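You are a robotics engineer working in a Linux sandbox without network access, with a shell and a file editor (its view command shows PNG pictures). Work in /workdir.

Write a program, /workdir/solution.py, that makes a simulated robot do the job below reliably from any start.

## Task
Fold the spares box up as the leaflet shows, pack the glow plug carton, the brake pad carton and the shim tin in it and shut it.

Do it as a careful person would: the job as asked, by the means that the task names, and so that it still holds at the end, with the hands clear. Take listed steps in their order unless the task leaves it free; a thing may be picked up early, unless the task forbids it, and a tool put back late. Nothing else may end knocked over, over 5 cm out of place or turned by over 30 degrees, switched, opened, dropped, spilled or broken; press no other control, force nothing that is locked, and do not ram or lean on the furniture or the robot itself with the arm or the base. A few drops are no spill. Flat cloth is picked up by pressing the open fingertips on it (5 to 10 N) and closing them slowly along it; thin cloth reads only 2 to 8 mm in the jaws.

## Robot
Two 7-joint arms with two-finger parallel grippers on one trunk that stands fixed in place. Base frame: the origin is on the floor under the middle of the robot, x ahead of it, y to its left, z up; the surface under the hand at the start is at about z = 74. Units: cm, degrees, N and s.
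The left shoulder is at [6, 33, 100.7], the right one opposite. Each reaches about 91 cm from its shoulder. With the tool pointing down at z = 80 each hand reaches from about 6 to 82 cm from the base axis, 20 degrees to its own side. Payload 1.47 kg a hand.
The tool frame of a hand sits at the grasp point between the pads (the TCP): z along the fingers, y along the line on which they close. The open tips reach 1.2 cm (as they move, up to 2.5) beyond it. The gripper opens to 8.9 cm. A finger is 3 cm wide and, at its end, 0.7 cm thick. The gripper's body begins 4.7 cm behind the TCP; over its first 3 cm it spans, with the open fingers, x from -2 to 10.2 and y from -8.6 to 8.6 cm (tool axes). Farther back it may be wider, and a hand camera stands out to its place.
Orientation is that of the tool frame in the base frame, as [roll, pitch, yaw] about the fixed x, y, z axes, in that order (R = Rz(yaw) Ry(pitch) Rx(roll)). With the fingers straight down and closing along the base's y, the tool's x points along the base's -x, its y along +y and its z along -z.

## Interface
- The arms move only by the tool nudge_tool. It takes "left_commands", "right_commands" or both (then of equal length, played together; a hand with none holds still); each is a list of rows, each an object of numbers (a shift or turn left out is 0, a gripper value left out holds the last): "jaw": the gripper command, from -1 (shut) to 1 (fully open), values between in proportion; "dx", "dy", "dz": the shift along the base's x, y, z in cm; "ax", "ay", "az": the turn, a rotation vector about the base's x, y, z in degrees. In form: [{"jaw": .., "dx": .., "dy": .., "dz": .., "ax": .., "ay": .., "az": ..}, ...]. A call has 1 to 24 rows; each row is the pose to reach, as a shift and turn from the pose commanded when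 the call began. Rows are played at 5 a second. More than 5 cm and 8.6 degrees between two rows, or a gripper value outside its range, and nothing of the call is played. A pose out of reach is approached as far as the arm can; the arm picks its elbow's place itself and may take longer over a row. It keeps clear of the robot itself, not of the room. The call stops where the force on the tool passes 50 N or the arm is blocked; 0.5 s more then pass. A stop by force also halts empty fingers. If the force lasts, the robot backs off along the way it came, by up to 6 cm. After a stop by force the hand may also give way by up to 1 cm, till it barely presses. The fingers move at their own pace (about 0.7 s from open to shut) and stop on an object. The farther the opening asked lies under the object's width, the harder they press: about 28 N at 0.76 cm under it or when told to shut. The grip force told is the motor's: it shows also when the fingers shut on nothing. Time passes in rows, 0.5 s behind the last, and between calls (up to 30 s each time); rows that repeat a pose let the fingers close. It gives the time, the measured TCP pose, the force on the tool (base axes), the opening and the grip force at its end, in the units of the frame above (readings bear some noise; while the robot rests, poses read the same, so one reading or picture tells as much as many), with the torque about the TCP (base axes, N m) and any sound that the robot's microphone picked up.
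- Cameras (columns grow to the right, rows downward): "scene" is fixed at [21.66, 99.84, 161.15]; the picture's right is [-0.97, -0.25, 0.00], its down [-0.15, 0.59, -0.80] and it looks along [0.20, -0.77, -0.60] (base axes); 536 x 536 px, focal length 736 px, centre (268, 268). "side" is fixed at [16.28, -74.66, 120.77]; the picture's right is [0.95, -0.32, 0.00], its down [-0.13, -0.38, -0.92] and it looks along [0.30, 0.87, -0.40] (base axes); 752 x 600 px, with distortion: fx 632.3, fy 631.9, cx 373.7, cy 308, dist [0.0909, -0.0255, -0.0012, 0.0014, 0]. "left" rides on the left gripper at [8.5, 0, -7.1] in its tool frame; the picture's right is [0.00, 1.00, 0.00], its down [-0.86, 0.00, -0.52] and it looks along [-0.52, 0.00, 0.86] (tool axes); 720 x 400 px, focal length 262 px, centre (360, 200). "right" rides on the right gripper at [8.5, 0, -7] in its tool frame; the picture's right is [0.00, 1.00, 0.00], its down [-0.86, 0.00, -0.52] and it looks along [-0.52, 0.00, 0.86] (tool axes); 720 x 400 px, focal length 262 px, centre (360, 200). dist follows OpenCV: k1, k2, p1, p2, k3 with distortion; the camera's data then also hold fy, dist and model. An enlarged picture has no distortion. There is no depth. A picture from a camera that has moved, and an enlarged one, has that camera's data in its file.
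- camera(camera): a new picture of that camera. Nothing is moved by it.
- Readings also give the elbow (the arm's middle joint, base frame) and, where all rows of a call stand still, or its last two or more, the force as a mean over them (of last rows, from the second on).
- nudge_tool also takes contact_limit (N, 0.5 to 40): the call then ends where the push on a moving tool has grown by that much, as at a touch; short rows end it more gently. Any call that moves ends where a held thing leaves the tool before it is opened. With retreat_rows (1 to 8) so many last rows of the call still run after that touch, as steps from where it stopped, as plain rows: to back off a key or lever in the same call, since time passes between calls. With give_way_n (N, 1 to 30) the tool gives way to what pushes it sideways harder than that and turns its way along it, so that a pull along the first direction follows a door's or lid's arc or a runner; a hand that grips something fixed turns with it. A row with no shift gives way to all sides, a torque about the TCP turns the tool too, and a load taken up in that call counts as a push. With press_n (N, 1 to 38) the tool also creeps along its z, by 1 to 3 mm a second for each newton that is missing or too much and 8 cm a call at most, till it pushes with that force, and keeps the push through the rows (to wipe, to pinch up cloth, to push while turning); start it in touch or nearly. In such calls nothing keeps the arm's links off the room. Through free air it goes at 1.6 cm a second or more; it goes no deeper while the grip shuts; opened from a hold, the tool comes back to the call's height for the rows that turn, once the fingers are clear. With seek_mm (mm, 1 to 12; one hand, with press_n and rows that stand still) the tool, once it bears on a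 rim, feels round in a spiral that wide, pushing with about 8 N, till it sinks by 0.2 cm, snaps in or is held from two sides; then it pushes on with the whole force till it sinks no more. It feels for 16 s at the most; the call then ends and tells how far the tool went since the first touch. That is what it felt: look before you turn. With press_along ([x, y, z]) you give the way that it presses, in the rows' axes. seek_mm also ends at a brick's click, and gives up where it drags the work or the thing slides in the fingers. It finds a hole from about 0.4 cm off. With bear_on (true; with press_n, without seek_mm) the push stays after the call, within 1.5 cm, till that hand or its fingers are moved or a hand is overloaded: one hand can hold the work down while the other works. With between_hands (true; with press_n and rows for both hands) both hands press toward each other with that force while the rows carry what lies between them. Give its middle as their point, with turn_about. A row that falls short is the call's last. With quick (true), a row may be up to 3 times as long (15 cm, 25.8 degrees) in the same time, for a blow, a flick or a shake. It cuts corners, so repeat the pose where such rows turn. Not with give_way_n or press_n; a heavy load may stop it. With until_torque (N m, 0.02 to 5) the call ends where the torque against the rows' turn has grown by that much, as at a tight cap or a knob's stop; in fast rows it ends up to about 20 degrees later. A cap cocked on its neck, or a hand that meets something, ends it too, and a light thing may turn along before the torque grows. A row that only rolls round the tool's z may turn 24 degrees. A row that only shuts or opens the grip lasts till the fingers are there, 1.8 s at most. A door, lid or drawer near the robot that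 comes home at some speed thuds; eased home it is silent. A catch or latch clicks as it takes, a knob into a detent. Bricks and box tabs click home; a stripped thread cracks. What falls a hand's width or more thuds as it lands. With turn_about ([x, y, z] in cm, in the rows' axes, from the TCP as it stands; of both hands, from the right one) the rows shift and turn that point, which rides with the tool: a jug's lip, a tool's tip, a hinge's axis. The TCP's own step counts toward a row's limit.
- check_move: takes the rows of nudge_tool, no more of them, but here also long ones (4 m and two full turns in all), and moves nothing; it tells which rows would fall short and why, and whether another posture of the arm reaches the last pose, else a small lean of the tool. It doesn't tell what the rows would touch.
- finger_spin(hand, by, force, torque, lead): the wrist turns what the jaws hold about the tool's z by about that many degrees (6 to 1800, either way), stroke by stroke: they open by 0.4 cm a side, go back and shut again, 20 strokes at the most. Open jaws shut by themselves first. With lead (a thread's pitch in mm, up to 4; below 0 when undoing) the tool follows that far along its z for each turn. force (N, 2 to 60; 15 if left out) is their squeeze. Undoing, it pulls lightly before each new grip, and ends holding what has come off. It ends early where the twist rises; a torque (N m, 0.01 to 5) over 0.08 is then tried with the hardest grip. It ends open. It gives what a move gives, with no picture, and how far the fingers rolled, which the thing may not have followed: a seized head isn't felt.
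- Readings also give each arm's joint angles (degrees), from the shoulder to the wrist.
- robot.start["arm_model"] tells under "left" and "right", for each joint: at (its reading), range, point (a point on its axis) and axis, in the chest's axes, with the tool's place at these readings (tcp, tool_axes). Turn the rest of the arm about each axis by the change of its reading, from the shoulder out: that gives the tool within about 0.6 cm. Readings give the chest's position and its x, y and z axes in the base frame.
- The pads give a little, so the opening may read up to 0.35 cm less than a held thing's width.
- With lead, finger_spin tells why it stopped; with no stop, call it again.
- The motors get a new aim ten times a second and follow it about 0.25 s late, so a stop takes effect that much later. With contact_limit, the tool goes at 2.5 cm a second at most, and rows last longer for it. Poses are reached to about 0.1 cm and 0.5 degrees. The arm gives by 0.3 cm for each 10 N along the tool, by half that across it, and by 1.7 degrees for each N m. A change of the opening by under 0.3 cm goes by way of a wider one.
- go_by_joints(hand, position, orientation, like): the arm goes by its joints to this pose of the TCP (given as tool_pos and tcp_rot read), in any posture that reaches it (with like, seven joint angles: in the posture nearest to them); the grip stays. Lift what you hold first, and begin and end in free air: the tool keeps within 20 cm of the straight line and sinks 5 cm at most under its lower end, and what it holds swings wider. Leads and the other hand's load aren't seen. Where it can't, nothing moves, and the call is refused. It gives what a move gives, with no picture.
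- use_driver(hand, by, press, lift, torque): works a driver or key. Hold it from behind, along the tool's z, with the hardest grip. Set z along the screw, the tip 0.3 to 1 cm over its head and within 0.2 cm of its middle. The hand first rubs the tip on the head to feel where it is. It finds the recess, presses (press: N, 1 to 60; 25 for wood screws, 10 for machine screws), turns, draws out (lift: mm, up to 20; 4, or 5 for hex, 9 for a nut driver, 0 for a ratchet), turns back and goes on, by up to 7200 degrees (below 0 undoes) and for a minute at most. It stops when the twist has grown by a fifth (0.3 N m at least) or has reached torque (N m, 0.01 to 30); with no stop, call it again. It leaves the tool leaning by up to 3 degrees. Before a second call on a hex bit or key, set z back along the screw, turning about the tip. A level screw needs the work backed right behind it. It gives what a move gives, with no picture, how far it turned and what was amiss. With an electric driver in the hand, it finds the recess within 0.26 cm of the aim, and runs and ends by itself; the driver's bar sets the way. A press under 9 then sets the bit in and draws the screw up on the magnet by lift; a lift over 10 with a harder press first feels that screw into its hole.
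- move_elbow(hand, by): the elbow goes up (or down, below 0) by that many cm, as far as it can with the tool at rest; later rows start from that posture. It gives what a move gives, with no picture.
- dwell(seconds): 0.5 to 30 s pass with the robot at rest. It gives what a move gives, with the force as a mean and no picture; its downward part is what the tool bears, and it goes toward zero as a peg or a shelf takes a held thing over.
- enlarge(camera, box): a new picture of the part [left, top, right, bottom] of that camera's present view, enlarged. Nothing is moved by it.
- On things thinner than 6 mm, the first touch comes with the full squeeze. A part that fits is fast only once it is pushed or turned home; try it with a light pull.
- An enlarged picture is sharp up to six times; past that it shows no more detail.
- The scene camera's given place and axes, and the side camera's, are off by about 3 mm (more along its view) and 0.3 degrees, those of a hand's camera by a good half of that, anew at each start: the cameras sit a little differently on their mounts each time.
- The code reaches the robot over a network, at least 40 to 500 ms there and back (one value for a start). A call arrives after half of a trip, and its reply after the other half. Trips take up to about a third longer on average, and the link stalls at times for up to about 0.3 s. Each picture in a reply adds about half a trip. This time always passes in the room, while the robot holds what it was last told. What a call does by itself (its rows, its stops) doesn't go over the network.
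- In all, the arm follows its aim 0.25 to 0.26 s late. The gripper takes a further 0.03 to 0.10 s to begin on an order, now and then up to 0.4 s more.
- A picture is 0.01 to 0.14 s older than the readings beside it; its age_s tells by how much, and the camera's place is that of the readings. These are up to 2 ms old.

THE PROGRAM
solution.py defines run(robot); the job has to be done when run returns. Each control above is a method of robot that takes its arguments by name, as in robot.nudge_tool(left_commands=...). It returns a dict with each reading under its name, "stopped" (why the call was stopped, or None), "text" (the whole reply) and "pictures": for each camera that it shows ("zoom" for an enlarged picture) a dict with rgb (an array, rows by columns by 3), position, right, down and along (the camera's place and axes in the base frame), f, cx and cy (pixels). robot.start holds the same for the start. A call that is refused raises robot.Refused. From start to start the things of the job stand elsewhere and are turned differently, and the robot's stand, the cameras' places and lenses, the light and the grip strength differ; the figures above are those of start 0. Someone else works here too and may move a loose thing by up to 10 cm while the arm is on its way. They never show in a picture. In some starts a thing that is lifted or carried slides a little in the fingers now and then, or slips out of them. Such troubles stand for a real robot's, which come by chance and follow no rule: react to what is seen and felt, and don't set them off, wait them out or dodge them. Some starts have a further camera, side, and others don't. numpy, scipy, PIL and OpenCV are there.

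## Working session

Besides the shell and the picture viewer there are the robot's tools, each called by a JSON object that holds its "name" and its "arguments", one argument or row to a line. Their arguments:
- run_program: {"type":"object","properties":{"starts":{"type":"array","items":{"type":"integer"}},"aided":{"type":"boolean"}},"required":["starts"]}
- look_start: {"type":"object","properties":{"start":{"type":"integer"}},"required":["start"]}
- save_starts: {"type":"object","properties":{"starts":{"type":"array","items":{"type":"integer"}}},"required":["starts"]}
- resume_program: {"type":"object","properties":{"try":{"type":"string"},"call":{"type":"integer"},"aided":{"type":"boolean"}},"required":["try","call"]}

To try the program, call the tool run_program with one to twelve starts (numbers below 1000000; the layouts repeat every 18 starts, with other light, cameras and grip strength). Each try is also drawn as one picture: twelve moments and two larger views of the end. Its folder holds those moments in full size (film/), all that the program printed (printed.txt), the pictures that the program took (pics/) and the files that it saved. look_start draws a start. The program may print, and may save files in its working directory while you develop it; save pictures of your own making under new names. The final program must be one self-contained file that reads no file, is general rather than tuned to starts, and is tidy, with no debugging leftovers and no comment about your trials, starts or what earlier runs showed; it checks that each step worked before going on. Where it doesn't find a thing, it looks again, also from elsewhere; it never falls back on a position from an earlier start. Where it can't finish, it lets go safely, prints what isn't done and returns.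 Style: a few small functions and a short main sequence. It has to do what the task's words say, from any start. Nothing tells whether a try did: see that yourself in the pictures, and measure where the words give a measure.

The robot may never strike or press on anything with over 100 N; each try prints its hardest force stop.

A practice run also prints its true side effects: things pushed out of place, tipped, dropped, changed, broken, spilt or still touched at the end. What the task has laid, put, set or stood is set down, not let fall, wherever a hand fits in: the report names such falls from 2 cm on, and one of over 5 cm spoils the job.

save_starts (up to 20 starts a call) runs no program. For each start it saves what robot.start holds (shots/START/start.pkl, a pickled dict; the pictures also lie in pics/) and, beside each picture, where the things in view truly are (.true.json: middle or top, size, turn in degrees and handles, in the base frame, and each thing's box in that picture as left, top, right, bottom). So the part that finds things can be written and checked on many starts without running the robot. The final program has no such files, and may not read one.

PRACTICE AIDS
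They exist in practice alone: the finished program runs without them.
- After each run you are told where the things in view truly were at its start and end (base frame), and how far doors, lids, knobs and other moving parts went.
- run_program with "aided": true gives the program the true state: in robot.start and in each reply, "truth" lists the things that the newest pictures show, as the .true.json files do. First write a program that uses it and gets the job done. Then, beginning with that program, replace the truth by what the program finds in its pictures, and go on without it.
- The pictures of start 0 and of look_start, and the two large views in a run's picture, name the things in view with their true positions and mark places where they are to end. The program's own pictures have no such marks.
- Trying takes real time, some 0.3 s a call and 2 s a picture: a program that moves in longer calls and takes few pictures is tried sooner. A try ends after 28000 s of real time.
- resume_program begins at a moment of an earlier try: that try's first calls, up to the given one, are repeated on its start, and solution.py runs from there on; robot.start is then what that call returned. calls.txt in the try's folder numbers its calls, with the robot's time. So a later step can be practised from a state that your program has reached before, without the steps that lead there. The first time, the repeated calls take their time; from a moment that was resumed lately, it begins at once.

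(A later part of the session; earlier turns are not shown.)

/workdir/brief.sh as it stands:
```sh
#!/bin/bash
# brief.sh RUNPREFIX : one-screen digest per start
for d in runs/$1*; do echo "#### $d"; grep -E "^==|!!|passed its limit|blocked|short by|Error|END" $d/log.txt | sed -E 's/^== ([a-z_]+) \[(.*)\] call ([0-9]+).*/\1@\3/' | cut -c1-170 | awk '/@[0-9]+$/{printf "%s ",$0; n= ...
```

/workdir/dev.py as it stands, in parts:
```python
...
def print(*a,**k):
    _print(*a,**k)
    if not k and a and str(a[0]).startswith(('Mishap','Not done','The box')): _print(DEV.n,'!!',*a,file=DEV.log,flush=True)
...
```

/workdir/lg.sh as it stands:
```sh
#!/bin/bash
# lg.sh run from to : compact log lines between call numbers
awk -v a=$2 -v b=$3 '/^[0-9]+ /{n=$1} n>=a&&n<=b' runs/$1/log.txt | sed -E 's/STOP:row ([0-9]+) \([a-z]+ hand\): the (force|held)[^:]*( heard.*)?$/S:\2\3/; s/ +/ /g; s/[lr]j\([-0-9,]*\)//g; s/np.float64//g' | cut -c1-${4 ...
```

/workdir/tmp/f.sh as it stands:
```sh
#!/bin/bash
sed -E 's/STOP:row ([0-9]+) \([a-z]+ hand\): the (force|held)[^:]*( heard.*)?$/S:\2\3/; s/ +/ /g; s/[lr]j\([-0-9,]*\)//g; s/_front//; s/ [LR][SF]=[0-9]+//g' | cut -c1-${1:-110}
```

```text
truly, at the end (base frame, cm): spares box middle [32.3, 12.6, 74.1], turned -98.0 degrees; glow plug carton middle [30.1, 9.3, 75.2], turned -9.0 degrees; spares box inside top [32.5, 12.6, 74.3], turned -98.0 degrees; brake pad carton middle [31.5, 16.8, 75.2], turned 172.0 degrees; shim tin middle [35.8, 12.4, 75.2], turned -20.0 degrees; spares box left lid wing middle [33.5, 19.8, 77.2], turned to 87.2 degrees (shut 90.0, open 0.0); spares box left side middle [33.3, 20.2, 76.3], turned to 89.2 degrees (shut 90.0, open 0.0); sealed bearing middle [56.5, -38.0, 74.4], turned -90.0 degrees; spares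 box left front ear middle [26.2, 18.5, 76.3], turned to 89.5 degrees (shut 90.0, open 0.0); spares box left back ear middle [39.8, 16.9, 76.3], turned to 90.4 degrees (shut 90.0, open 0.0); sealed bearing middle [56.5, -32.0, 74.4], turned -90.0 degrees; spares box lid middle [32.8, 12.6, 78.8], turned to 87.5 degrees (shut 90.0, open 0.0); spares box wall top middle [25.5, 13.6, 78.5], turned to 89.0 degrees (shut 90.0, open 0.0); spares box lid flap middle [24.6, 13.7, 78.5], turned to 20.6 degrees (shut 90.0, open 0.0); spares box inner wall middle [25.9, 13.5, 76.3], turned to 90.1 degrees (shut 90.0, open 0.0); spares box front wall middle [25.2, 13.6, 76.3], turned to 89.3 degrees (shut 90.0, open 0.0)
truly, parts that move: spares box right lid wing turns from 90 (shut) to 0 (open) degrees: 0 at the start, -1 to 90.6 on the way, 87.2 at the end; spares box right back ear turns from 90 (shut) to 0 (open) degrees: 0 at the start, -27.4 to 167.8 on the way, 91.3 at the end; spares box lid turns from 90 (shut) to 0 (open) degrees: -0 at the start, -0.3 to 88 on the way, 87.5 at the end; spares box back wall turns from 90 (shut) to 0 (open) degrees: -0 at the start, -0.9 to 90.7 on the way, 89.8 at the end; spares box lid flap turns from 90 (shut) to 0 (open) degrees: 0 at the start, 0 to 79.1 on the way, 20.6 at the end; spares box right side turns from 90 (shut) to 0 (open) degrees: 0 at the start, 0 to 145.8 on the way, 89 at the end; spares box left lid wing turns from 90 (shut) to 0 (open) degrees: 0 at the start, 0 to 111.7 on the way, 87.2 at the end; spares box left back ear turns from 90 (shut) to 0 (open) degrees: 0 at the start, -24 to 160.8 on the way, 90.4 at the end
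Mishap: the right ears do not stay in
Mishap: a wing or the flap is outside
Mishap: a wing or the flap is outside
Mishap: a wing or the flap is outside
Mishap: a wing or the flap is outside
Not done: shut the lid
END real 1019s RS=89 RF=89 RB=91 LS=89 LF=90 LB=90 WT=89 IW=89 FW=90 BW=91 LID=88 RW=87 LW=87 FL=20

start 12: the program ran to its end; ended at 680 s after 320 calls; force stops 0; side effects: none; picture: runs/059_start12/film.png
truly, at the start (base frame, cm): spares box middle [37.6, 3.3, 74.1], turned -121.0 degrees; glow plug carton middle [28.0, 22.4, 74.9], turned 103.0 degrees; spares box inside top [37.7, 3.3, 74.3], turned -121.0 degrees; brake pad carton middle [45.5, 21.5, 74.9], turned 108.0 degrees; shim tin middle [35.3, -18.1, 74.9], turned 146.0 degrees; spares box left side middle [42.6, 11.8, 74.1], turned to 0.0 degrees (shut 90.0, open 0.0); spares box left front ear middle [34.4, 16.6, 74.1], turned to -0.0 degrees (shut 90.0, open 0.0); spares box left back ear middle [50.6, 7.0, 74.1], turned to 0.0 degrees (shut 90.0, open 0.0); spares box right back ear middle [40.5, -9.8, 74.1], turned to 0.0 degrees (shut 90.0, open 0.0); spares box right side middle [32.5, -5.1, 74.1], turned to 0.0 degrees (shut 90.0, open 0.0); spares box right lid wing middle [48.8, -13.7, 74.1], turned to 0.0 degrees (shut 90.0, open 0.0); spares box back wall middle [45.6, -1.4, 74.1], turned to -0.0 degrees (shut 90.0, open 0.0); spares box front wall middle [29.6, 8.1, 74.1], turned to -0.0 degrees (shut 90.0, open 0.0); spares box wall top middle [27.4, 9.4, 74.1], turned to -0.0 degrees (shut 90.0, open 0.0); spares box lid middle [53.1, -6.0, 74.1], turned to 0.0 degrees (shut 90.0, open 0.0); spares box inner wall middle [25.3, 10.7, 74.1],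 turned to 0.0 degrees (shut 90.0, open 0.0)
truly, at the end (base frame, cm): spares box middle [29.7, -1.3, 74.9], turned -125.0 degrees; glow plug carton middle [28.0, 22.4, 74.9], turned 103.0 degrees; spares box inside top [29.8, -1.4, 75.1], turned -125.0 degrees; brake pad carton middle [45.5, 21.5, 74.9], turned 108.0 degrees; shim tin middle [35.3, -18.1, 74.9], turned 146.0 degrees; sealed bearing middle [51.5, -37.0, 74.4], turned -90.0 degrees; sealed bearing middle [51.5, -43.0, 74.4], turned -90.0 degrees; spares box right lid wing middle [39.7, -19.0, 76.1], turned to 0.6 degrees (shut 90.0, open 0.0); sealed bearing middle [57.5, -37.0, 74.4], turned -90.0 degrees; sealed bearing middle [57.5, -43.0, 74.4], turned -90.0 degrees; spares box lid flap middle [51.4, -16.5, 75.3], turned to 0.4 degrees (shut 90.0, open 0.0); spares box right back ear middle [32.0, -9.2, 77.8], turned to 98.8 degrees (shut 90.0, open 0.0); input shaft middle [66.0, -35.5, 78.3], turned -90.0 degrees; spares box lid middle [44.6, -11.7, 75.2], turned to -0.1 degrees (shut 90.0, open 0.0); geared output shaft middle [66.0, -42.5, 77.3], turned -90.0 degrees; spares box right side middle [25.4, -7.5, 77.8], turned to 86.2 degrees (shut 90.0, open 0.0)
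truly, parts that move: spares box left side turns from 90 (shut) to 0 (open) degrees: 0 at the start, 0 to 145.6 on the way, 87.1 at the end; spares box left front ear turns from 90 (shut) to 0 (open) degrees: -0 at the start, -26.9 to 168.2 on the way, 88.6 at the end; spares box left back ear turns from 90 (shut) to 0 (open) degrees: 0 at the start, -26.9 to 168.7 on the way, 94.5 at the end; spares box right back ear turns from 90 (shut) to 0 (open) degrees: 0 at the start, -22.5 to 168.5 on the way, 98.8 at the end; spares box right side turns from 90 (shut) to 0 (open) degrees: 0 at the start, 0 to 144 on the way, 86.2 at the end; spares box right lid wing turns from 90 (shut) to 0 (open) degrees: 0 at the start, 0 to 0.6 on the way, 0.6 at the end; spares box back wall turns from 90 (shut) to 0 (open) degrees: -0 at the start, -0.8 to 0.8 on the way, 0.8 at the end; spares box front wall turns from 90 (shut) to 0 (open) degrees: -0 at the start, -0.2 to 91.6 on the way, 52.3 at the end
Mishap: the left ears do not stay in
Mishap: the right ears do not stay in
Mishap: a place is out of reach
Mishap: a place is out of reach
Not done: fold the tray, raise the back wall, pack the spares, bring the box round, shut the lid
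END real 1027s RS=87 RF=89 RB=100 LS=87 LF=89 LB=95 WT=38 IW=71 FW=52

start 13: the program ran to its end; ended at 676 s after 342 calls; force stops 0; side effects: none; picture: runs/059_start13/film.png
truly, at the start (base frame, cm): spares box middle [45.2, -3.0, 74.1], turned -60.0 degrees; glow plug carton middle [41.8, 18.2, 74.9], turned -18.0 degrees; spares box inside top [45.3, -2.9, 74.3], turned -60.0 degrees; brake pad carton middle [56.2, 20.7, 74.9], turned 12.0 degrees; shim tin middle [44.5, -24.3, 74.9], turned 170.0 degrees; spares box left back ear middle [48.4, 10.1, 74.1], turned to 0.0 degrees (shut 90.0, open 0.0); spares box left lid wing middle [56.8, 13.8, 74.1], turned to 0.0 degrees (shut 90.0, open 0.0); spares box left side middle [40.3, 5.5, 74.1], turned to 0.0 degrees (shut 90.0, open 0.0); spares box right front ear middle [41.8, -16.3, 74.1], turned to -0.0 degrees (shut 90.0, open 0.0); spares box back wall middle [53.3, 1.6, 74.1], turned to -0.0 degrees (shut 90.0, open 0.0); spares box lid middle [60.9, 6.0, 74.1], turned to 0.0 degrees (shut 90.0, open 0.0); spares box right side middle [50.1, -11.5, 74.1], turned to 0.0 degrees (shut 90.0, open 0.0); spares box front wall middle [37.1, -7.7, 74.1], turned to -0.0 degrees (shut 90.0, open 0.0); spares box wall top middle [34.9, -8.9, 74.1], turned to -0.0 degrees (shut 90.0, open 0.0); spares box inner wall middle [32.8, -10.1, 74.1], turned to 0.0 degrees (shut 90.0, open 0.0); spares box left front ear middle [32.1, 0.7, 74.1], turned to -0.0 degrees (shut 90.0, open 0.0)
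truly, at the end (base frame, cm): spares box middle [41.0, -0.5, 74.7], turned -63.0 degrees; glow plug carton middle [41.8, 18.2, 74.9], turned -18.0 degrees; spares box inside top [41.1, -0.4, 74.9], turned -63.0 degrees; brake pad carton middle [56.2, 20.7, 74.9], turned 12.0 degrees; shim tin middle [44.5, -24.3, 74.9], turned 170.0 degrees; sealed bearing middle [61.5, -42.0, 74.4], turned -90.0 degrees; sealed bearing middle [61.5, -48.0, 74.4], turned -90.0 degrees; spares box left lid wing middle [53.3, 15.8, 75.7], turned to 0.9 degrees (shut 90.0, open 0.0); spares box right front ear middle [37.2, -8.3, 76.6], turned to 88.5 degrees (shut 90.0, open 0.0); spares box left side middle [37.5, 6.3, 77.5], turned to 86.9 degrees (shut 90.0, open 0.0); spares box wall top middle [32.4, -5.2, 78.5], turned to 40.8 degrees (shut 90.0, open 0.0); spares box inner wall middle [34.2, -4.3, 79.5], turned to 67.4 degrees (shut 90.0, open 0.0); spares box left back ear middle [44.3, 7.1, 77.4], turned to 97.8 degrees (shut 90.0, open 0.0); spares box right side middle [44.6, -7.5, 76.3], turned to 86.5 degrees (shut 90.0, open 0.0); sealed bearing middle [67.5, -42.0, 74.4], turned -90.0 degrees; sealed bearing middle [67.5, -48.0, 74.4], turned -90.0 degrees
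truly, parts that move: spares box left back ear turns from 90 (shut) to 0 (open) degrees: 0 at the start, -25.5 to 168.3 on the way, 97.8 at the end; spares box left lid wing turns from 90 (shut) to 0 (open) degrees: 0 at the start, 0 to 0.9 on the way, 0.9 at the end; spares box left side turns from 90 (shut) to 0 (open) degrees: 0 at the start, 0 to 145.1 on the way, 86.9 at the end; spares box right front ear turns from 90 (shut) to 0 (open) degrees: -0 at the start, -24.3 to 167.3 on the way, 88.5 at the end; spares box back wall turns from 90 (shut) to 0 (open) degrees: -0 at the start, -0.8 to 0.7 on the way, 0.7 at the end; spares box lid turns from 90 (shut) to 0 (open) degrees: 0 at the start, -0.2 to 0.9 on the way, 0.9 at the end; spares box right side turns from 90 (shut) to 0 (open) degrees: 0 at the start, 0 to 144.7 on the way, 86.5 at the end; spares box front wall turns from 90 (shut) to 0 (open) degrees: -0 at the start, -0.2 to 90.7 on the way, 52 at the end
Mishap: the right side does not stand
Mishap: the right ears do not stay in
Mishap: the left ears do not stay in
Mishap: the box is not where it was
Not done: fold the tray, raise the back wall, pack the spares, bring the box round, shut the lid
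END real 1046s LS=87 LF=88 LB=98 RS=86 RF=88 RB=90 WT=41 IW=67 FW=52

start 16: the program ran to its end; ended at 655 s after 309 calls; force stops 0; side effects: none; picture: runs/059_start16/film.png
truly, at the start (base frame, cm): spares box middle [48.9, -8.7, 74.1], turned -89.0 degrees; glow plug carton middle [35.3, 8.7, 74.9], turned 99.0 degrees; spares box inside top [49.1, -8.6, 74.3], turned -89.0 degrees; brake pad carton middle [64.9, 8.0, 74.9], turned 165.0 degrees; shim tin middle [47.4, -27.4, 74.9], turned 141.0 degrees; spares box right side middle [49.1, -18.5, 74.1], turned to 0.0 degrees (shut 90.0, open 0.0); spares box right front ear middle [39.5, -18.6, 74.1], turned to -0.0 degrees (shut 90.0, open 0.0); spares box right back ear middle [58.3, -18.3, 74.1], turned to 0.0 degrees (shut 90.0, open 0.0); spares box left side middle [48.8, 1.2, 74.1], turned to 0.0 degrees (shut 90.0, open 0.0); spares box front wall middle [39.6, -8.8, 74.1], turned to -0.0 degrees (shut 90.0, open 0.0); spares box left front ear middle [39.3, 1.0, 74.1], turned to -0.0 degrees (shut 90.0, open 0.0); spares box back wall middle [58.2, -8.5, 74.1], turned to -0.0 degrees (shut 90.0, open 0.0); spares box wall top middle [37.1, -8.8, 74.1], turned to -0.0 degrees (shut 90.0, open 0.0); spares box right lid wing middle [67.4, -17.2, 74.1], turned to 0.0 degrees (shut 90.0, open 0.0); spares box inner wall middle [34.7, -8.9, 74.1], turned to 0.0 degrees (shut 90.0, open 0.0); spares box left back ear middle [58.0, 1.3, 74.1], turned to 0.0 degrees (shut 90.0, open 0.0)
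truly, at the end (base frame, cm): spares box middle [39.0, -6.0, 74.1], turned -88.0 degrees; glow plug carton middle [37.4, -10.2, 75.2], turned 2.0 degrees; spares box inside top [39.2, -6.0, 74.3], turned -88.0 degrees; brake pad carton middle [37.5, -2.1, 75.2], turned 2.0 degrees; shim tin middle [42.6, -5.5, 75.2], turned 158.0 degrees; spares box right side middle [39.2, -13.6, 76.3], turned to 89.3 degrees (shut 90.0, open 0.0); spares box right lid wing middle [39.7, -13.2, 76.8], turned to 87.3 degrees (shut 90.0, open 0.0); spares box right front ear middle [32.3, -11.1, 76.3], turned to 89.5 degrees (shut 90.0, open 0.0); sealed bearing middle [61.5, -52.0, 74.4], turned -90.0 degrees; spares box right back ear middle [46.0, -11.0, 76.3], turned to 89.3 degrees (shut 90.0, open 0.0); spares box wall top middle [32.2, -6.2, 78.4], turned to 91.3 degrees (shut 90.0, open 0.0); spares box lid middle [39.7, -6.0, 78.4], turned to 93.0 degrees (shut 90.0, open 0.0); sealed bearing middle [61.5, -58.0, 74.4], turned -90.0 degrees; spares box lid flap middle [33.0, -6.2, 76.7], turned to 86.0 degrees (shut 90.0, open 0.0); spares box inner wall middle [32.5, -6.2, 76.3], turned to 88.0 degrees (shut 90.0, open 0.0); spares box front wall middle [31.8, -6.2, 76.3], turned to 89.3 degrees (shut 90.0, open 0.0)
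truly, parts that move: spares box right side turns from 90 (shut) to 0 (open) degrees: 0 at the start, 0 to 143.9 on the way, 89.3 at the end; spares box right front ear turns from 90 (shut) to 0 (open) degrees: -0 at the start, -22.3 to 162.9 on the way, 89.5 at the end; spares box right back ear turns from 90 (shut) to 0 (open) degrees: 0 at the start, -22.3 to 161 on the way, 89.3 at the end; spares box left side turns from 90 (shut) to 0 (open) degrees: 0 at the start, 0 to 142 on the way, 89.3 at the end; spares box front wall turns from 90 (shut) to 0 (open) degrees: -0 at the start, -0.2 to 91 on the way, 89.3 at the end; spares box left front ear turns from 90 (shut) to 0 (open) degrees: -0 at the start, -17.2 to 162.9 on the way, 89.5 at the end; spares box back wall turns from 90 (shut) to 0 (open) degrees: -0 at the start, -0.8 to 90.6 on the way, 87 at the end; spares box wall top turns from 90 (shut) to 0 (open) degrees: -0 at the start, -0 to 92.5 on the way, 91.3 at the end
The box is packed and shut.
END real 981s LS=90 LF=90 LB=89 RS=90 RF=91 RB=89 WT=92 IW=87 FW=91 BW=87 LID=93 RW=87 LW=87 FL=86
```

```bash
cd /workdir && ./brief.sh 059 | cut -c1-420; grep -h "LOOK" runs/059_start0/log.txt | cut -c1-170 | head -40
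```

```text
#### runs/059_start0
hold_down@8 raise_side@18 hold_down@36 raise_side@47 fold_ears@64 hold_down@77 fold_ears@88 
122 !! Mishap: the left ears do not stay in
hold_down@132 fold_ears@142 lock_front@142 hold_down@196 hold_down@227 hold_down@258 hold_down@289 hold_down@320 hold_down@351 
354 !! Mishap: the box is not where it was
hold_down@363 
373 !! Mishap: the box is not where it was
hold_down@383 
386 !! Mishap: the box is not where it was
389 !! Not done: fold the tray, raise the back wall, pack the spares, bring the box round, shut the lid
END real 1173s LS=86 LF=89 LB=101 RS=88 RF=89 RB=89 WT=39 IW=72 FW=52 BW=2 LID=-0

#### runs/059_start1
hold_down@16 raise_side@26 hold_down@44 raise_side@55 fold_ears@74 
108 !! Mishap: the left ears do not stay in
hold_down@126 fold_ears@136 lock_front@162 raise_back@218 
226 raise_back l(-6.5,3.2,3.9)F(0,-2,1)w0.98 WT=88 box(42.7, 14.8, -30.0, 0)  STOP:row 7 (left hand): the force on the tool passed its limit at 50 
226 !! Mishap: stopped in row 7 (left hand): the force on the tool passed its limit at 50 N (the readings are from after the stop); the commanded pose is now the measured
raise_back@236 pack@255 pack_spare@255 pack_spare@268 pack_spare@281 bring_round@294 crease_wings@303 lower_lid@315 crease_flap@328 tuck_flap@338 tuck_flap@350 press_lid@361 
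370 !! The box is packed and shut.
END real 1284s RS=89 RF=89 RB=89 LS=89 LF=90 LB=89 WT=86 IW=93 FW=91 BW=88 LID=93 RW=86 LW=86 FL=87

#### runs/059_start10
hold_down@8 raise_side@18 hold_down@35 raise_side@46 fold_ears@74 
113 !! Mishap: the right ears do not stay in
hold_down@123 fold_ears@133 
167 !! Mishap: the left ears do not stay in
hold_down@177 fold_ears@187 lock_front@187 raise_back@248 pack@267 pack_spare@267 pack_spare@280 pack_spare@293 bring_round@306 crease_wings@315 
316 crease_wings l(15.7,13.2,20.6)w5.04 r(16.0,-13.5,20.2)w5.04   FAR73  left hand out of reach, approached as far as the arm can: row 5 (row 5: the arm is stretched; sho
316 !! Mishap: a place is out of reach
317 let_go r(16.1,-13.5,20.3)   FAR72  right hand out of reach, approached as far as the arm can: row 1 (row 1: the arm is stretched; short by 1.1 cm and 0.0 degrees) [[-
crease_wings@323 
325 crease_wings l(15.0,11.5,12.9) r(15.7,-12.0,13.8)   FAR71  right hand out of reach, approached as far as the arm can: row 2 (row 2: joint 4 at its end (1 is at the sh
325 !! Mishap: a place is out of reach
327 let_go r(16.8,-14.0,16.2)   FAR72  right hand out of reach, approached as far as the arm can: row 3 (row 3: the arm is stretched; short by 1.1 cm and 0.0 degrees) [[-
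328 rest l(16.7,14.6,17.0)   FAR72  left hand out of reach, approached as far as the arm can: row 1 (row 1: the arm is stretched; short by 3.3 cm and 0.0 degrees) [[-1, 7
330 rest r(16.7,-14.0,17.9)   FAR72  right hand out of reach, approached as far as the arm can: row 1 (row 1: the arm is stretched; short by 0.6 cm and 0.0 degrees) [[-65
crease_wings@334 lower_lid@346 crease_flap@359 tuck_flap@369 press_lid@380 
389 !! The box is packed and shut.
END real 1207s LS=88 LF=90 LB=94 RS=89 RF=90 RB=100 WT=89 IW=90 FW=89 BW=91 LID=90 LW=87 RW=88 FL=89

#### runs/059_start11
hold_down@16 raise_side@26 hold_down@44 raise_side@55 fold_ears@71 hold_down@92 fold_ears@103 
132 !! Mishap: the right ears do not stay in
hold_down@142 fold_ears@152 lock_front@152 raise_back@190 pack@209 pack_spare@209 pack_spare@223 pack_spare@238 bring_round@251 crease_wings@251 lower_lid@263 crease_flap@276 tuck_flap@286 press_lid@296 
302 !! Mishap: a wing or the flap is outside
309 !! Mishap: a wing or the flap is outside
316 !! Mishap: a wing or the flap is outside
323 !! Mishap: a wing or the flap is outside
326 !! Not done: shut the lid
END real 1019s RS=89 RF=89 RB=91 LS=89 LF=90 LB=90 WT=89 IW=89 FW=90 BW=91 LID=88 RW=87 LW=87 FL=20

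#### runs/059_start12
hold_down@8 raise_side@18 hold_down@36 raise_side@47 fold_ears@64 
99 !! Mishap: the left ears do not stay in
hold_down@109 fold_ears@119 
153 !! Mishap: the right ears do not stay in
hold_down@163 fold_ears@173 lock_front@173 hold_down@213 hold_down@244 hold_down@275 hold_down@306 
307 hold_down l(3.3,2.7,9.0)w0.01 r(-1.0,-9.1,15.5)    right hand out of reach, approached as far as the arm can: row 6 (row 6: the arm would meet the robot's body; short
307 !! Mishap: a place is out of reach
hold_down@316 
317 hold_down l(3.2,2.8,8.9)w0.03 r(0.7,-9.7,16.5)    right hand out of reach, approached as far as the arm can: row 5 (row 5: the arm would meet the robot's body; short 
317 !! Mishap: a place is out of reach
320 !! Not done: fold the tray, raise the back wall, pack the spares, bring the box round, shut the lid
END real 1027s RS=87 RF=89 RB=100 LS=87 LF=89 LB=95 WT=38 IW=71 FW=52

#### runs/059_start13
hold_down@8 raise_side@18 hold_down@35 raise_side@46 
102 !! Mishap: the right side does not stand
hold_down@112 raise_side@122 fold_ears@141 
170 !! Mishap: the right ears do not stay in
hold_down@180 fold_ears@190 
225 !! Mishap: the left ears do not stay in
hold_down@235 fold_ears@245 lock_front@245 hold_down@305 hold_down@336 
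339 !! Mishap: the box is not where it was
342 !! Not done: fold the tray, raise the back wall, pack the spares, bring the box round, shut the lid
END real 1046s LS=87 LF=88 LB=98 RS=86 RF=88 RB=90 WT=41 IW=67 FW=52

#### runs/059_start16
hold_down@8 raise_side@18 hold_down@36 raise_side@47 fold_ears@65 hold_down@78 fold_ears@89 lock_front@102 hold_down@142 raise_back@173 pack@192 pack_spare@192 pack_spare@206 pack_spare@221 bring_round@234 crease_wings@243 lower_lid@255 crease_flap@268 tuck_flap@278 tuck_flap@289 press_lid@300 
309 !! The box is packed and shut.
END real 981s LS=90 LF=90 LB=89 RS=90 RF=91 RB=89 WT=92 IW=87 FW=91 BW=87 LID=93 RW=87 LW=87 FL=86

#### runs/059_start2
hold_down@8 raise_side@18 hold_down@36 raise_side@47 fold_ears@76 
115 !! Mishap: the right ears do not stay in
hold_down@125 fold_ears@135 lock_front@156 hold_down@194 hold_down@225 hold_down@256 raise_back@287 pack@306 pack_spare@306 pack_spare@319 pack_spare@332 bring_round@345 crease_wings@354 lower_lid@366 crease_flap@379 tuck_flap@389 press_lid@399 
408 !! The box is packed and shut.
END real 1389s LS=89 LF=90 LB=96 RS=90 RF=90 RB=99 WT=83 IW=95 FW=91 BW=91 LID=89 RW=86 LW=86 FL=90

#### runs/059_start3
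hold_down@8 raise_side@18 hold_down@35 raise_side@46 fold_ears@64 
103 !! Mishap: the right ears do not stay in
hold_down@113 fold_ears@123 
152 !! Mishap: the left ears do not stay in
hold_down@162 fold_ears@172 lock_front@172 raise_back@211 pack@230 pack_spare@230 pack_spare@243 pack_spare@256 bring_round@269 crease_wings@278 lower_lid@290 crease_flap@303 tuck_flap@313 press_lid@323 
332 !! The box is packed and shut.
END real 1113s LS=88 LF=90 LB=99 RS=88 RF=90 RB=98 WT=87 IW=92 FW=89 BW=91 LID=90 LW=87 RW=87 FL=90

#### runs/059_start4
hold_down@8 raise_side@18 hold_down@35 raise_side@46 fold_ears@65 
94 !! Mishap: the right ears do not stay in
hold_down@104 fold_ears@114 
153 !! Mishap: the left ears do not stay in
hold_down@163 fold_ears@173 lock_front@173 hold_down@232 hold_down@263 
266 !! Mishap: the box is not where it was
hold_down@275 
285 !! Mishap: the box is not where it was
289 !! Not done: fold the tray, raise the back wall, pack the spares, bring the box round, shut the lid
END real 1002s LS=88 LF=88 LB=99 RS=87 RF=88 RB=91 WT=39 IW=69 FW=52 BW=2

#### runs/059_start5
hold_down@8 raise_side@18 hold_down@35 raise_side@46 fold_ears@64 
93 !! Mishap: the right ears do not stay in
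hold_down@103 fold_ears@113 
147 !! Mishap: the left ears do not stay in
hold_down@157 fold_ears@167 lock_front@167 hold_down@206 raise_back@237 pack@256 pack_spare@256 pack_spare@269 pack_spare@282 bring_round@295 crease_wings@295 lower_lid@307 crease_flap@320 tuck_flap@330 press_lid@340 
349 !! The box is packed and shut.
END real 1096s LS=88 LF=90 LB=95 RS=88 RF=90 RB=91 WT=82 IW=96 FW=90 BW=89 LID=90 LW=86 RW=86 FL=90

#### runs/059_start7
hold_down@8 raise_side@18 hold_down@37 raise_side@48 fold_ears@65 
104 !! Mishap: the right ears do not stay in
hold_down@114 fold_ears@124 
163 !! Mishap: the left ears do not stay in
hold_down@173 fold_ears@183 lock_front@183 hold_down@221 raise_back@253 pack@272 pack_spare@272 pack_spare@285 pack_spare@298 bring_round@311 crease_wings@320 lower_lid@332 crease_flap@345 tuck_flap@355 press_lid@365 
374 !! The box is packed and shut.
END real 1189s LS=89 LF=90 LB=98 RS=89 RF=90 RB=98 WT=76 IW=105 FW=91 BW=91 LID=89 RW=86 LW=86 FL=89

11 LOOK1 err(-0.04,-0.03,-0.1)  agree [1.01, 1.01] 0.2s
18 LOOK2 err(-0.10,0.03,-0.1)  agree [1.0, 1.05] 0.2s
36 LOOK3 err(-0.07,0.02,0.4) LS=85/86 agree [1.0, 1.03] 0.2s
40 LOOK4 err(-0.06,0.04,0.4)  agree [1.01, 1.0] 0.3s
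47 LOOK5 err(-0.09,-0.04,0.3)  agree [1.02, 1.0] 0.2s
64 LOOK6 err(-0.12,0.04,-0.4) RS=87/87 agree [1.03, 1.0] 0.3s
77 LOOK7 err(-0.10,0.00,-0.4) RB=87/89 RF=89/89 RS=85/86 agree [1.03, 0.99] 0.3s
81 LOOK8 err(-0.13,-0.06,-0.5)  agree [0.99, 0.99] 0.2s
88 LOOK9 err(-0.08,-0.01,-0.4)  agree [0.98, 1.0] 0.2s
101 LOOK10 err(-0.04,-0.00,-0.3) LB=53/92 LF=30/89 LS=84/85 agree [0.98, 0.98] 0.2s
114 LOOK11 err(-0.12,-0.00,-0.3) LB=52/97 LF=76/95 LS=85/86 agree [0.98, 0.93] 0.3s
122 LOOK12 err(-0.11,-0.00,-0.3) LB=98/101 LF=26/95 LS=83/84 agree [0.98, 1.0] 0.3s
132 LOOK13 err(-0.06,0.05,-0.4) FW=0/0 WT=-1/-0 IW=1/-0 LS=83/84 LF=94/94 LB=96/101 RS=86/86 RF=90/89 RB=86/89 FW=0/0 WT=-1/-0 IW=1/-0 agree [0.99, 0.99] 0.6s
135 LOOK14 err(-0.07,0.04,-0.4)  agree [0.98, 1.0] 0.2s
142 LOOK15 err(-0.13,-0.01,-0.4)  agree [0.97, 1.05] 0.2s
154 LOOK16 err(-0.01,0.00,0.3) FW=-0/-0 WT=1/1 IW=29/29 agree [0.96, 0.98] 0.3s
175 LOOK17 err(-0.06,-0.11,0.5) FW=49/52 WT=59/26 IW=40/71 agree [0.99, 0.89] 0.3s
196 LOOK18 err(-0.12,0.02,0.3) FW=51/52 WT=43/37 IW=67/72 agree [0.98, 0.99] 0.3s
199 LOOK19 err(-0.11,-0.06,0.4)  agree [0.98, 0.99] 0.3s
206 LOOK20 err(-0.06,-0.07,0.5)  agree [0.98, 1.0] 0.3s
227 LOOK21 err(-0.12,-0.16,0.7) FW=52/52 WT=43/39 IW=66/72 agree [0.97, 1.0] 0.3s
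230 LOOK22 err(-0.11,-0.01,0.5)  agree [0.99, 1.0] 0.3s
237 LOOK23 err(-0.02,-0.09,-0.3)  agree [0.99, 1.0] 0.3s
258 LOOK24 err(-0.05,0.07,-0.1) FW=59/52 WT=8/38 IW=26/72 agree [0.94, 0.85] 0.5s
261 LOOK25 err(-0.05,-0.08,0.2)  agree [0.75, 0.8] 0.2s
268 LOOK26 err(0.01,-0.14,0.2)  agree [0.74, 0.95] 0.2s
289 LOOK27 err(-0.06,0.05,-0.5) FW=52/52 WT=44/39 IW=61/72 agree [0.99, 1.01] 0.4s
292 LOOK28 err(-0.04,-0.06,-0.3)  agree [1.0, 0.97] 0.3s
299 LOOK29 err(-0.05,-0.07,-0.2)  agree [0.98, 0.93] 0.3s
320 LOOK30 err(-0.04,0.05,-0.6) FW=51/52 WT=44/39 IW=66/72 agree [0.98, 1.05] 0.4s
323 LOOK31 err(-0.09,-0.00,-0.5)  agree [1.01, 0.99] 0.3s
330 LOOK32 err(-0.00,-0.09,-0.3)  agree [0.98, 1.0] 0.3s
351 LOOK33 err(0.30,-0.21,0.8) FW=61/52 WT=2/39 IW=24/72 agree [0.69, 0.62] 0.3s
354 LOOK34 err(0.30,-0.21,0.8)  agree [0.6, 0.34] 2.2s
363 LOOK35 err(0.13,-0.05,0.3) FW=37/52 WT=35/39 IW=64/72 LS=77/86 LF=88/88 LB=103/100 RS=83/88 RF=91/88 RB=88/88 FW=37/52 WT=35/39 IW=64/72 agree [0.69, 0.68] 0.6s
366 LOOK36 err(0.13,-0.04,0.0)  agree [0.63, 0.52] 0.3s
373 LOOK37 err(0.03,-0.24,0.0)  agree [0.56, 0.24] 2.1s
383 LOOK38 err(0.06,-0.31,0.8) FW=38/52 WT=40/39 IW=70/72 LS=89/86 LF=86/88 LB=91/100 RS=86/87 RF=88/88 RB=87/88 FW=38/52 WT=40/39 IW=70/72 agree [0.84, 0.61] 0.7s
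386 LOOK39 err(0.06,-0.31,0.8)  agree [0.45, 0.54] 2.4s
```

```bash
cd /workdir && ./lg.sh 059_start0 143 227 | tmp/f.sh 120
```

```text
143 lift_edge l(-17.6,-0.1,2.4)w0.00 
144 lift_edge l(-17.6,-0.2,0.6) 
145 lift_edge l(-17.7,-0.1,-0.0) S:force
146 lift_edge l(-17.7,-0.1,-0.0)F(-1,0,2) 
147 lift_edge l(-17.0,-0.2,-0.0)F(-4,0,6) 
148 lift_edge l(-16.8,-0.2,-0.1)F(-7,1,7) 
149 lift_edge l(-16.7,-0.2,-0.1)F(-9,2,6) 
150 lift_edge l(-13.7,-0.2,3.9)F(-7,4,10) WT=8 IW=64 box(42.3, -3.0, 3.0, 0) 
151 lift_edge l(-17.7,-0.2,4.4) WT=1 IW=29 
152 lock l(-8.0,9.5,15.4)w8.88 
154 LOOK16 err(-0.01,0.00,0.3) FW=-0/-0 WT=1/1 IW=29/29 agree [0.96, 0.98] 0.3s
155 stand l(-18.8,-0.2,4.3)w0.00 
156 stand l(-18.7,-0.0,0.2) 
157 stand l(-12.0,-0.1,1.8)F(-5,-0,2) FW=43 WT=5 IW=32 GAP-0.0 
158 stand l(-8.6,-0.0,3.1)F(-8,2,-0) FW=91 WT=2 IW=30 
159 stand l(-8.6,-0.0,3.1)F(-7,1,-1) 
160 stand l(-14.4,-0.1,4.7) FW=51 
161 roll l(-14.5,-0.2,4.9) 
162 roll l(-6.6,-0.1,6.4) FW=90 IW=32 
163 roll l(-3.5,-0.3,3.9)F(2,-1,12) WT=27 IW=87 
164 roll l(-3.6,-0.2,2.8)F(1,-0,4) FW=88 IW=111 
165 roll l(-8.3,0.1,8.3) FW=52 WT=12 IW=64 
166 pinch l(-8.5,3.9,4.1)w6.03 
167 pinch l(-5.4,3.8,3.3)F(-1,1,2)w3.56 FW=91 WT=20 IW=97 
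168 pinch l(-5.5,3.8,2.9) IW=106 S:held
169 pinch l(-5.4,3.8,2.6)F(-3,0,4) WT=22 IW=108 
170 pinch l(-6.6,4.0,0.4)F(6,-4,-1)w1.32 WT=49 IW=124 
171 lock l(-6.7,4.0,0.5)w3.62 FW=89 WT=44 IW=115 
172 lock l(-6.7,4.3,8.7) FW=52 WT=26 IW=71 box(42.1, -3.0, 4.0, 0) 
173 lock l(-8.1,9.2,15.6)w8.88 
175 LOOK17 err(-0.06,-0.11,0.5) FW=49/52 WT=59/26 IW=40/71 agree [0.99, 0.89] 0.3s
176 roll l(-14.6,-0.5,5.0)w0.00 
177 roll l(-6.7,-0.4,6.3) 
178 roll l(-3.8,-0.5,3.9)F(-2,8,26) FW=60 IW=96 
179 roll l(-3.6,-0.5,3.9)F(1,6,24) FW=62 
180 roll l(-8.6,-0.1,8.3) FW=52 IW=71 
181 pinch l(-8.8,3.4,3.8)w6.06 FW=46 
182 pinch l(-5.4,3.6,3.2)F(-1,0,2)w3.53 FW=91 WT=32 IW=86 
183 pinch l(-5.5,3.8,2.6)F(-1,-0,2) WT=35 IW=96 
184 pinch l(-6.7,3.7,0.7)F(2,-4,-0)w0.92 WT=58 IW=121 
185 press l(-6.6,3.6,1.5)F(3,-1,-0)w1.12 WT=54 
186 release l(-6.8,3.6,1.5)F(2,-0,2) r(2.8,-3.0,2.8) box(41.9, -3.1, 4.0, 0) 
187 press r(-6.9,-4.5,8.0) 
188 press r(-6.7,-4.8,5.9) WT=56 S:force
189 press r(-6.6,-4.8,5.7)F(-4,-4,34) WT=69 IW=108 
190 press r(-6.9,-4.7,7.9) WT=66 IW=111 
191 press r(3.9,-17.2,20.3)w8.87 
192 lock l(-6.8,3.7,1.5)w3.36 FW=87 WT=50 IW=97 box(41.1, -3.0, 6.0, 0) 
193 lock l(-6.7,3.3,9.6) WT=47 box(40.8, -2.7, 4.0, 21) 
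194 lock l(-7.9,9.7,15.4)w8.83 FW=52 WT=37 IW=72 box(41.2, -2.4, 7.0, 0) 
196 LOOK18 err(-0.12,0.02,0.3) FW=51/52 WT=43/37 IW=67/72 agree [0.98, 0.99] 0.3s
== hold_down ['right', 3.4] call 196 t=406.1
197 hold_down l(-0.1,9.8,15.4) r(3.5,-2.8,7.0)w0.01 
199 LOOK19 err(-0.11,-0.06,0.4) agree [0.98, 0.99] 0.3s
 spares glow err(-0.14,0.16,0) brak err(-0.02,0.09,-1) shim err(-0.20,-0.25,34)
200 hold_down r(3.7,-3.0,2.1) 
201 hold_down r(3.6,-2.8,1.1) S:force
202 hold_down r(3.6,-2.7,1.0)F(-3,-4,16) 
203 hold_down r(3.6,-2.8,1.0)F(-6,-3,32) 
204 hold_down r(3.6,-2.8,1.0)F(-1,0,31) 
206 LOOK20 err(-0.06,-0.07,0.5) agree [0.98, 1.0] 0.3s
207 roll l(-14.9,0.2,4.7)w0.00 
208 roll l(-6.8,0.4,6.3) 
209 roll l(-4.1,0.4,2.5) FW=48 
210 roll 
211 roll l(-8.9,0.1,8.4) 
212 pinch l(-8.9,4.3,3.7)w6.04 FW=42 WT=39 IW=77 
213 pinch l(-5.6,4.4,3.1)F(-2,2,0)w3.46 FW=87 WT=42 IW=82 
214 pinch l(-5.7,4.3,2.5) WT=46 IW=88 
215 pinch l(-6.8,4.4,0.6)F(4,-2,-1)w0.90 FW=91 WT=59 IW=121 
216 press l(-6.8,4.3,1.4)F(4,-1,0)w1.08 
217 release r(3.0,-3.3,2.6) IW=119 box(40.8, -2.6, 7.0, 0) 
218 press r(-6.6,-4.5,8.1) 
219 press r(-6.7,-4.4,5.8) WT=62 IW=115 S:force
220 press r(-6.5,-4.4,5.5)F(-3,-4,33) WT=70 IW=108 
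221 press r(-6.7,-4.4,7.6) WT=68 
222 press r(3.9,-16.8,20.8)w8.88 IW=110 
223 lock l(-7.0,4.3,1.4)w3.35 FW=87 WT=51 IW=96 box(40.1, -2.6, 9.0, 0) 
224 lock l(-6.9,4.1,9.2) WT=48 IW=95 box(39.7, -2.7, 7.0, 11) 
225 lock l(-8.3,9.5,15.6)w8.85 FW=52 WT=39 IW=72 box(40.3, 0.0, 6.0, 0) 
227 LOOK21 err(-0.12,-0.16,0.7) FW=52/52 WT=43/39 IW=66/72 agree [0.97, 1.0] 0.3s
== hold_down ['right', 3.4] call 227 t=463.3
```

```bash
cd /workdir && for s in 0 1 2 3 4 5 7 10 11 12 13 16; do echo "## $s"; grep -E "(roll|pinch|press)_front|lock_front " runs/059_start$s/log.txt | python3 -c "
import sys,re
cur={'WT':0,'IW':0,'FW':0}; out=[]; last=None
rows=[]
for l in sys.stdin:
    if l.startswith('=='): continue
    n=l.split()[1]
    for k,v in re.findall(r'(WT|IW|FW)=(-?\d+)',l): cur[k]=int(v)
    w=re.search(r'w(\d\.\d\d)',l)
    rows.append((n,dict(cur),w.group(1) if w else '', 'click' in l, l.split()[0]))
i=0
line=''
for j,(n,c,w,ck,num) in enumerate(rows):
    nxt=rows[j+1][0] if j+1<len(rows) else ''
    if n=='roll_front' and nxt=='roll_front' and (j+2<len(rows) and rows[j+2][0]!='roll_front'): line+=f'@{num} roll {c[\"FW\"]}/{c[\"WT\"]}/{c[\"IW\"]}'
    elif n!=nxt and n in('roll_front','pinch_front','press_front'): line+=f' | {n[:5]} {c[\"FW\"]}/{c[\"WT\"]}/{c[\"IW\"]} {w}'
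    if ck: line+=' CLICK'
    if n=='lock_front' and nxt!='lock_front' and line: print(line); line=''
"; done
```

```text
## 0
@164 roll 88/27/111 | roll_ 52/12/64  | pinch 91/49/124 1.32
@179 roll 62/26/96 | roll_ 52/26/71  | pinch 91/58/121 0.92 | press 91/66/111 8.87
@210 roll 48/37/72 | roll_ 48/37/72  | pinch 91/59/121 0.90 | press 91/68/110 8.88
@241 roll 47/39/72 | roll_ 47/39/72  | pinch 91/59/120 0.88 | press 91/67/110 8.88
@272 roll 50/38/72 | roll_ 50/38/72  | pinch 90/59/121 0.90 | press 90/67/110 8.90
@303 roll 48/39/72 | roll_ 48/39/72  | pinch 91/59/120 0.99 | press 91/68/110 8.89
@334 roll 63/29/95 | roll_ 52/36/72  | pinch 91/59/120 0.94 | press 91/67/110 8.86
## 1
@185 roll 92/48/67 | roll_ 53/24/36  | pinch 88/10/127 
@199 roll 70/23/101 | roll_ 53/25/70  | pinch 91/58/122 0.93 CLICK | press 91/87/93 8.89
## 2
@176 roll 88/69/68 | roll_ 52/38/38  | pinch 89/70/110 0.99 | press 91/70/108 8.89
@208 roll 60/39/84 | roll_ 52/42/63  | pinch 90/61/119 0.94 | press 90/69/108 8.88
@239 roll 50/37/68 | roll_ 50/37/68  | pinch 90/60/119 0.92 | press 90/70/108 8.87
@270 roll 49/36/69 | roll_ 49/36/69  | pinch 91/60/120 0.96 CLICK | press 91/89/91 8.88
## 3
@193 roll 87/74/63 | roll_ 52/41/34  | pinch 91/71/110 0.98 CLICK | press 89/91/90 8.87
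## 4
@183 roll 0/0/0 | roll_ 0/0/0  | pinch 0/0/0 0.56
@215 roll 85/58/80 | roll_ 52/32/44  | pinch 91/69/111 0.90 | press 91/69/108 8.87
@246 roll 52/39/66 | roll_ 52/39/66  | pinch 91/60/119 0.97 | press 91/69/109 8.91
## 5
@188 roll 85/70/68 | roll_ 52/39/37  | pinch 89/70/110 0.94 | press 90/69/108 8.89
@220 roll 52/39/63 | roll_ 52/39/63  | pinch 90/60/119 0.98 CLICK | press 90/86/95 8.89
## 7
@204 roll 85/70/69 | roll_ 53/36/37  | pinch 90/70/110 0.97 | press 90/70/107 8.90
@235 roll 51/40/63 | roll_ 51/40/63  | pinch 91/59/120 0.91 CLICK | press 91/80/100 8.84
## 10
@197 roll 0/0/0 | roll_ 0/0/0  | pinch 0/0/0 0.49
@230 roll 85/73/66 | roll_ 52/40/35  | pinch 89/72/108 0.92 CLICK | press 91/92/87 8.84
## 11
@173 roll 90/97/22 | roll_ 52/56/9  | pinch 90/73/108 0.97 CLICK | press 90/91/89 8.87
## 12
@195 roll 86/67/70 | roll_ 53/37/38  | pinch 91/70/110 0.93 | press 91/69/109 8.91
@227 roll 53/39/64 | roll_ 53/39/64  | pinch 91/60/119 0.96 | press 91/70/108 8.86
@258 roll 51/39/68 | roll_ 51/39/68  | pinch 91/60/120 0.96 | press 91/70/108 8.88
@289 roll 53/39/70 | roll_ 53/39/70  | pinch 91/58/121 0.97 | press 91/67/108 8.90
## 13
@255 roll 0/0/0 | roll_ 0/0/0  | pinch 0/0/0 0.50
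@287 roll 87/71/68 | roll_ 52/40/37  | pinch 91/70/110 0.89 | press 91/70/108 8.88
@319 roll 48/41/64 | roll_ 48/41/64  | pinch 90/62/117 0.97 | press 90/70/108 8.89
## 16
@123 roll 87/44/92 | roll_ 52/22/53  | pinch 90/56/123 0.95 | press 90/68/109 8.88
@156 roll 52/38/71 | roll_ 51/38/71  | pinch 91/59/120 0.91 CLICK | press 91/92/88 8.88
```

```bash
cd /workdir && for s in 1 2 3 5 7 10 11 16; do echo "## $s"; grep -E -B4 "click" runs/059_start$s/log.txt | tmp/f.sh 130 | head -5; done; echo; for s in 4 12 13; do echo "## $s"; grep -E -A5 "pinch_front.*w0\.[89]" runs/059_start$s/log.txt | tmp/f.sh 130 | head -6; done
```

```text
## 1
206 press r(-6.6,-3.8,1.5)F(0,2,-4)w1.28 WT=52 
207 release l(2.6,2.4,2.8) 
208 press l(-6.7,4.5,8.4) WT=56 box(42.5, 14.8, -30.0, 0) 
209 press l(-6.6,4.4,5.9) WT=57 S:force
210 press l(-6.4,4.5,5.6)F(-3,1,16) WT=80 IW=99 S:held heard: click, click
## 2
276 press l(-6.9,4.0,1.4)F(3,0,-0)w1.10 WT=61 IW=118 
277 release r(2.7,-3.4,2.5) IW=115 box(43.4, -3.0, -19.0, 0) 
278 press r(-6.6,-4.4,8.3) IW=118 
279 press r(-6.7,-4.4,5.7) S:force
280 press r(-6.5,-4.3,5.4)F(-6,-11,33) WT=89 IW=91 box(43.6, -3.0, -19.0, 0) heard: click, click 
## 3
200 press l(-6.7,4.1,1.3)w1.09 IW=107 
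201 release r(2.5,-3.1,2.7) 
202 press r(-6.7,-4.5,8.0) 
203 press r(-6.6,-4.4,5.6) WT=76 IW=102 S:force
204 press r(-6.5,-4.4,5.4)F(-6,-3,34) WT=91 IW=90 box(45.2, -7.2, 8.0, 0) heard: click, click
## 5
226 press l(-6.8,3.9,1.5)F(2,-2,-1)w0.93 
227 release r(3.0,-3.1,2.9) IW=117 
228 press r(-6.9,-4.6,8.0) 
229 press r(-6.7,-4.5,5.7) WT=67 IW=112 S:force
230 press r(-6.6,-4.5,5.4)F(-3,-6,34) WT=86 IW=95 heard: click, click
## 7
242 press l(-6.8,4.0,1.3)F(-3,0,-0)w1.02 IW=118 
243 release r(3.4,-3.3,2.8) WT=61 box(42.8, -6.7, -16.0, 0) 
244 press r(-6.8,-4.7,8.1) 
245 press r(-6.8,-4.6,5.8) S:force
246 press r(-6.8,-4.6,5.5)F(1,-7,34) WT=80 IW=100 heard: click, click
## 10
237 press l(-6.8,3.9,1.2)w1.09 IW=106 
238 release r(2.3,-2.7,2.0) 
239 press r(-6.7,-4.5,7.9) 
240 press r(-6.7,-4.6,5.7) WT=79 IW=100 S:force
241 press r(-6.5,-4.6,5.5)F(-10,-1,32) FW=91 WT=92 IW=87 heard: click, click
## 11
178 pinch r(-6.6,-4.1,0.8)F(-4,-2,0)w0.97 FW=90 WT=73 IW=108 
179 press r(-6.6,-4.0,1.6)w1.10 WT=77 IW=102 
180 release l(2.9,3.1,3.1) box(36.1, 11.6, -5.0, 0) 
181 press l(-7.0,4.3,8.5) WT=79 IW=100 
182 press l(-6.7,4.4,5.7) WT=81 IW=98 S:force heard: click, click
## 16
162 press l(-6.8,3.9,1.5)w1.10 WT=57 
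163 release l(-6.9,4.0,1.5)F(0,-3,2) r(2.7,-3.1,2.5) 
164 press l(-6.9,4.1,1.4)F(0,2,2) r(-6.7,-4.7,8.0) WT=58 IW=119 
165 press r(-6.6,-4.7,5.7) S:force
166 press r(-6.5,-4.6,5.3)F(-4,-6,33) WT=92 IW=88 heard: click, click

## 4
220 pinch l(-6.9,3.9,0.8)F(-2,-1,1)w0.90 WT=69 IW=111 
221 press l(-6.8,4.0,1.3)w1.14 WT=65 
222 release r(2.5,-3.0,2.1) 
223 press r(-6.8,-4.6,8.1) 
224 press r(-6.7,-4.5,5.8) S:force
225 press r(-6.6,-4.5,5.6)F(-7,-3,33) WT=69 IW=108 
## 12
201 pinch r(-6.8,-3.8,1.0)F(-2,0,3)w0.93 WT=70 IW=110 
202 press r(-6.7,-3.9,1.4)F(1,2,1)w1.07 WT=67 
203 release l(2.5,3.0,2.8) 
204 press l(-6.7,4.6,8.3) 
205 press l(-6.6,4.5,5.7) WT=69 IW=109 S:force
206 press l(-6.5,4.5,5.6)F(-7,0,34) 
## 13
293 pinch l(-6.8,3.9,0.9)F(-2,0,4)w0.89 WT=70 IW=110 
294 press l(-6.7,3.9,1.3)F(0,-2,1)w1.09 WT=68 
295 release r(2.6,-2.8,2.5) 
296 press r(-6.6,-4.4,8.1) 
297 press r(-6.8,-4.6,5.7) WT=70 IW=108 S:force
298 press r(-6.7,-4.5,5.5)F(-8,-3,34) 
```

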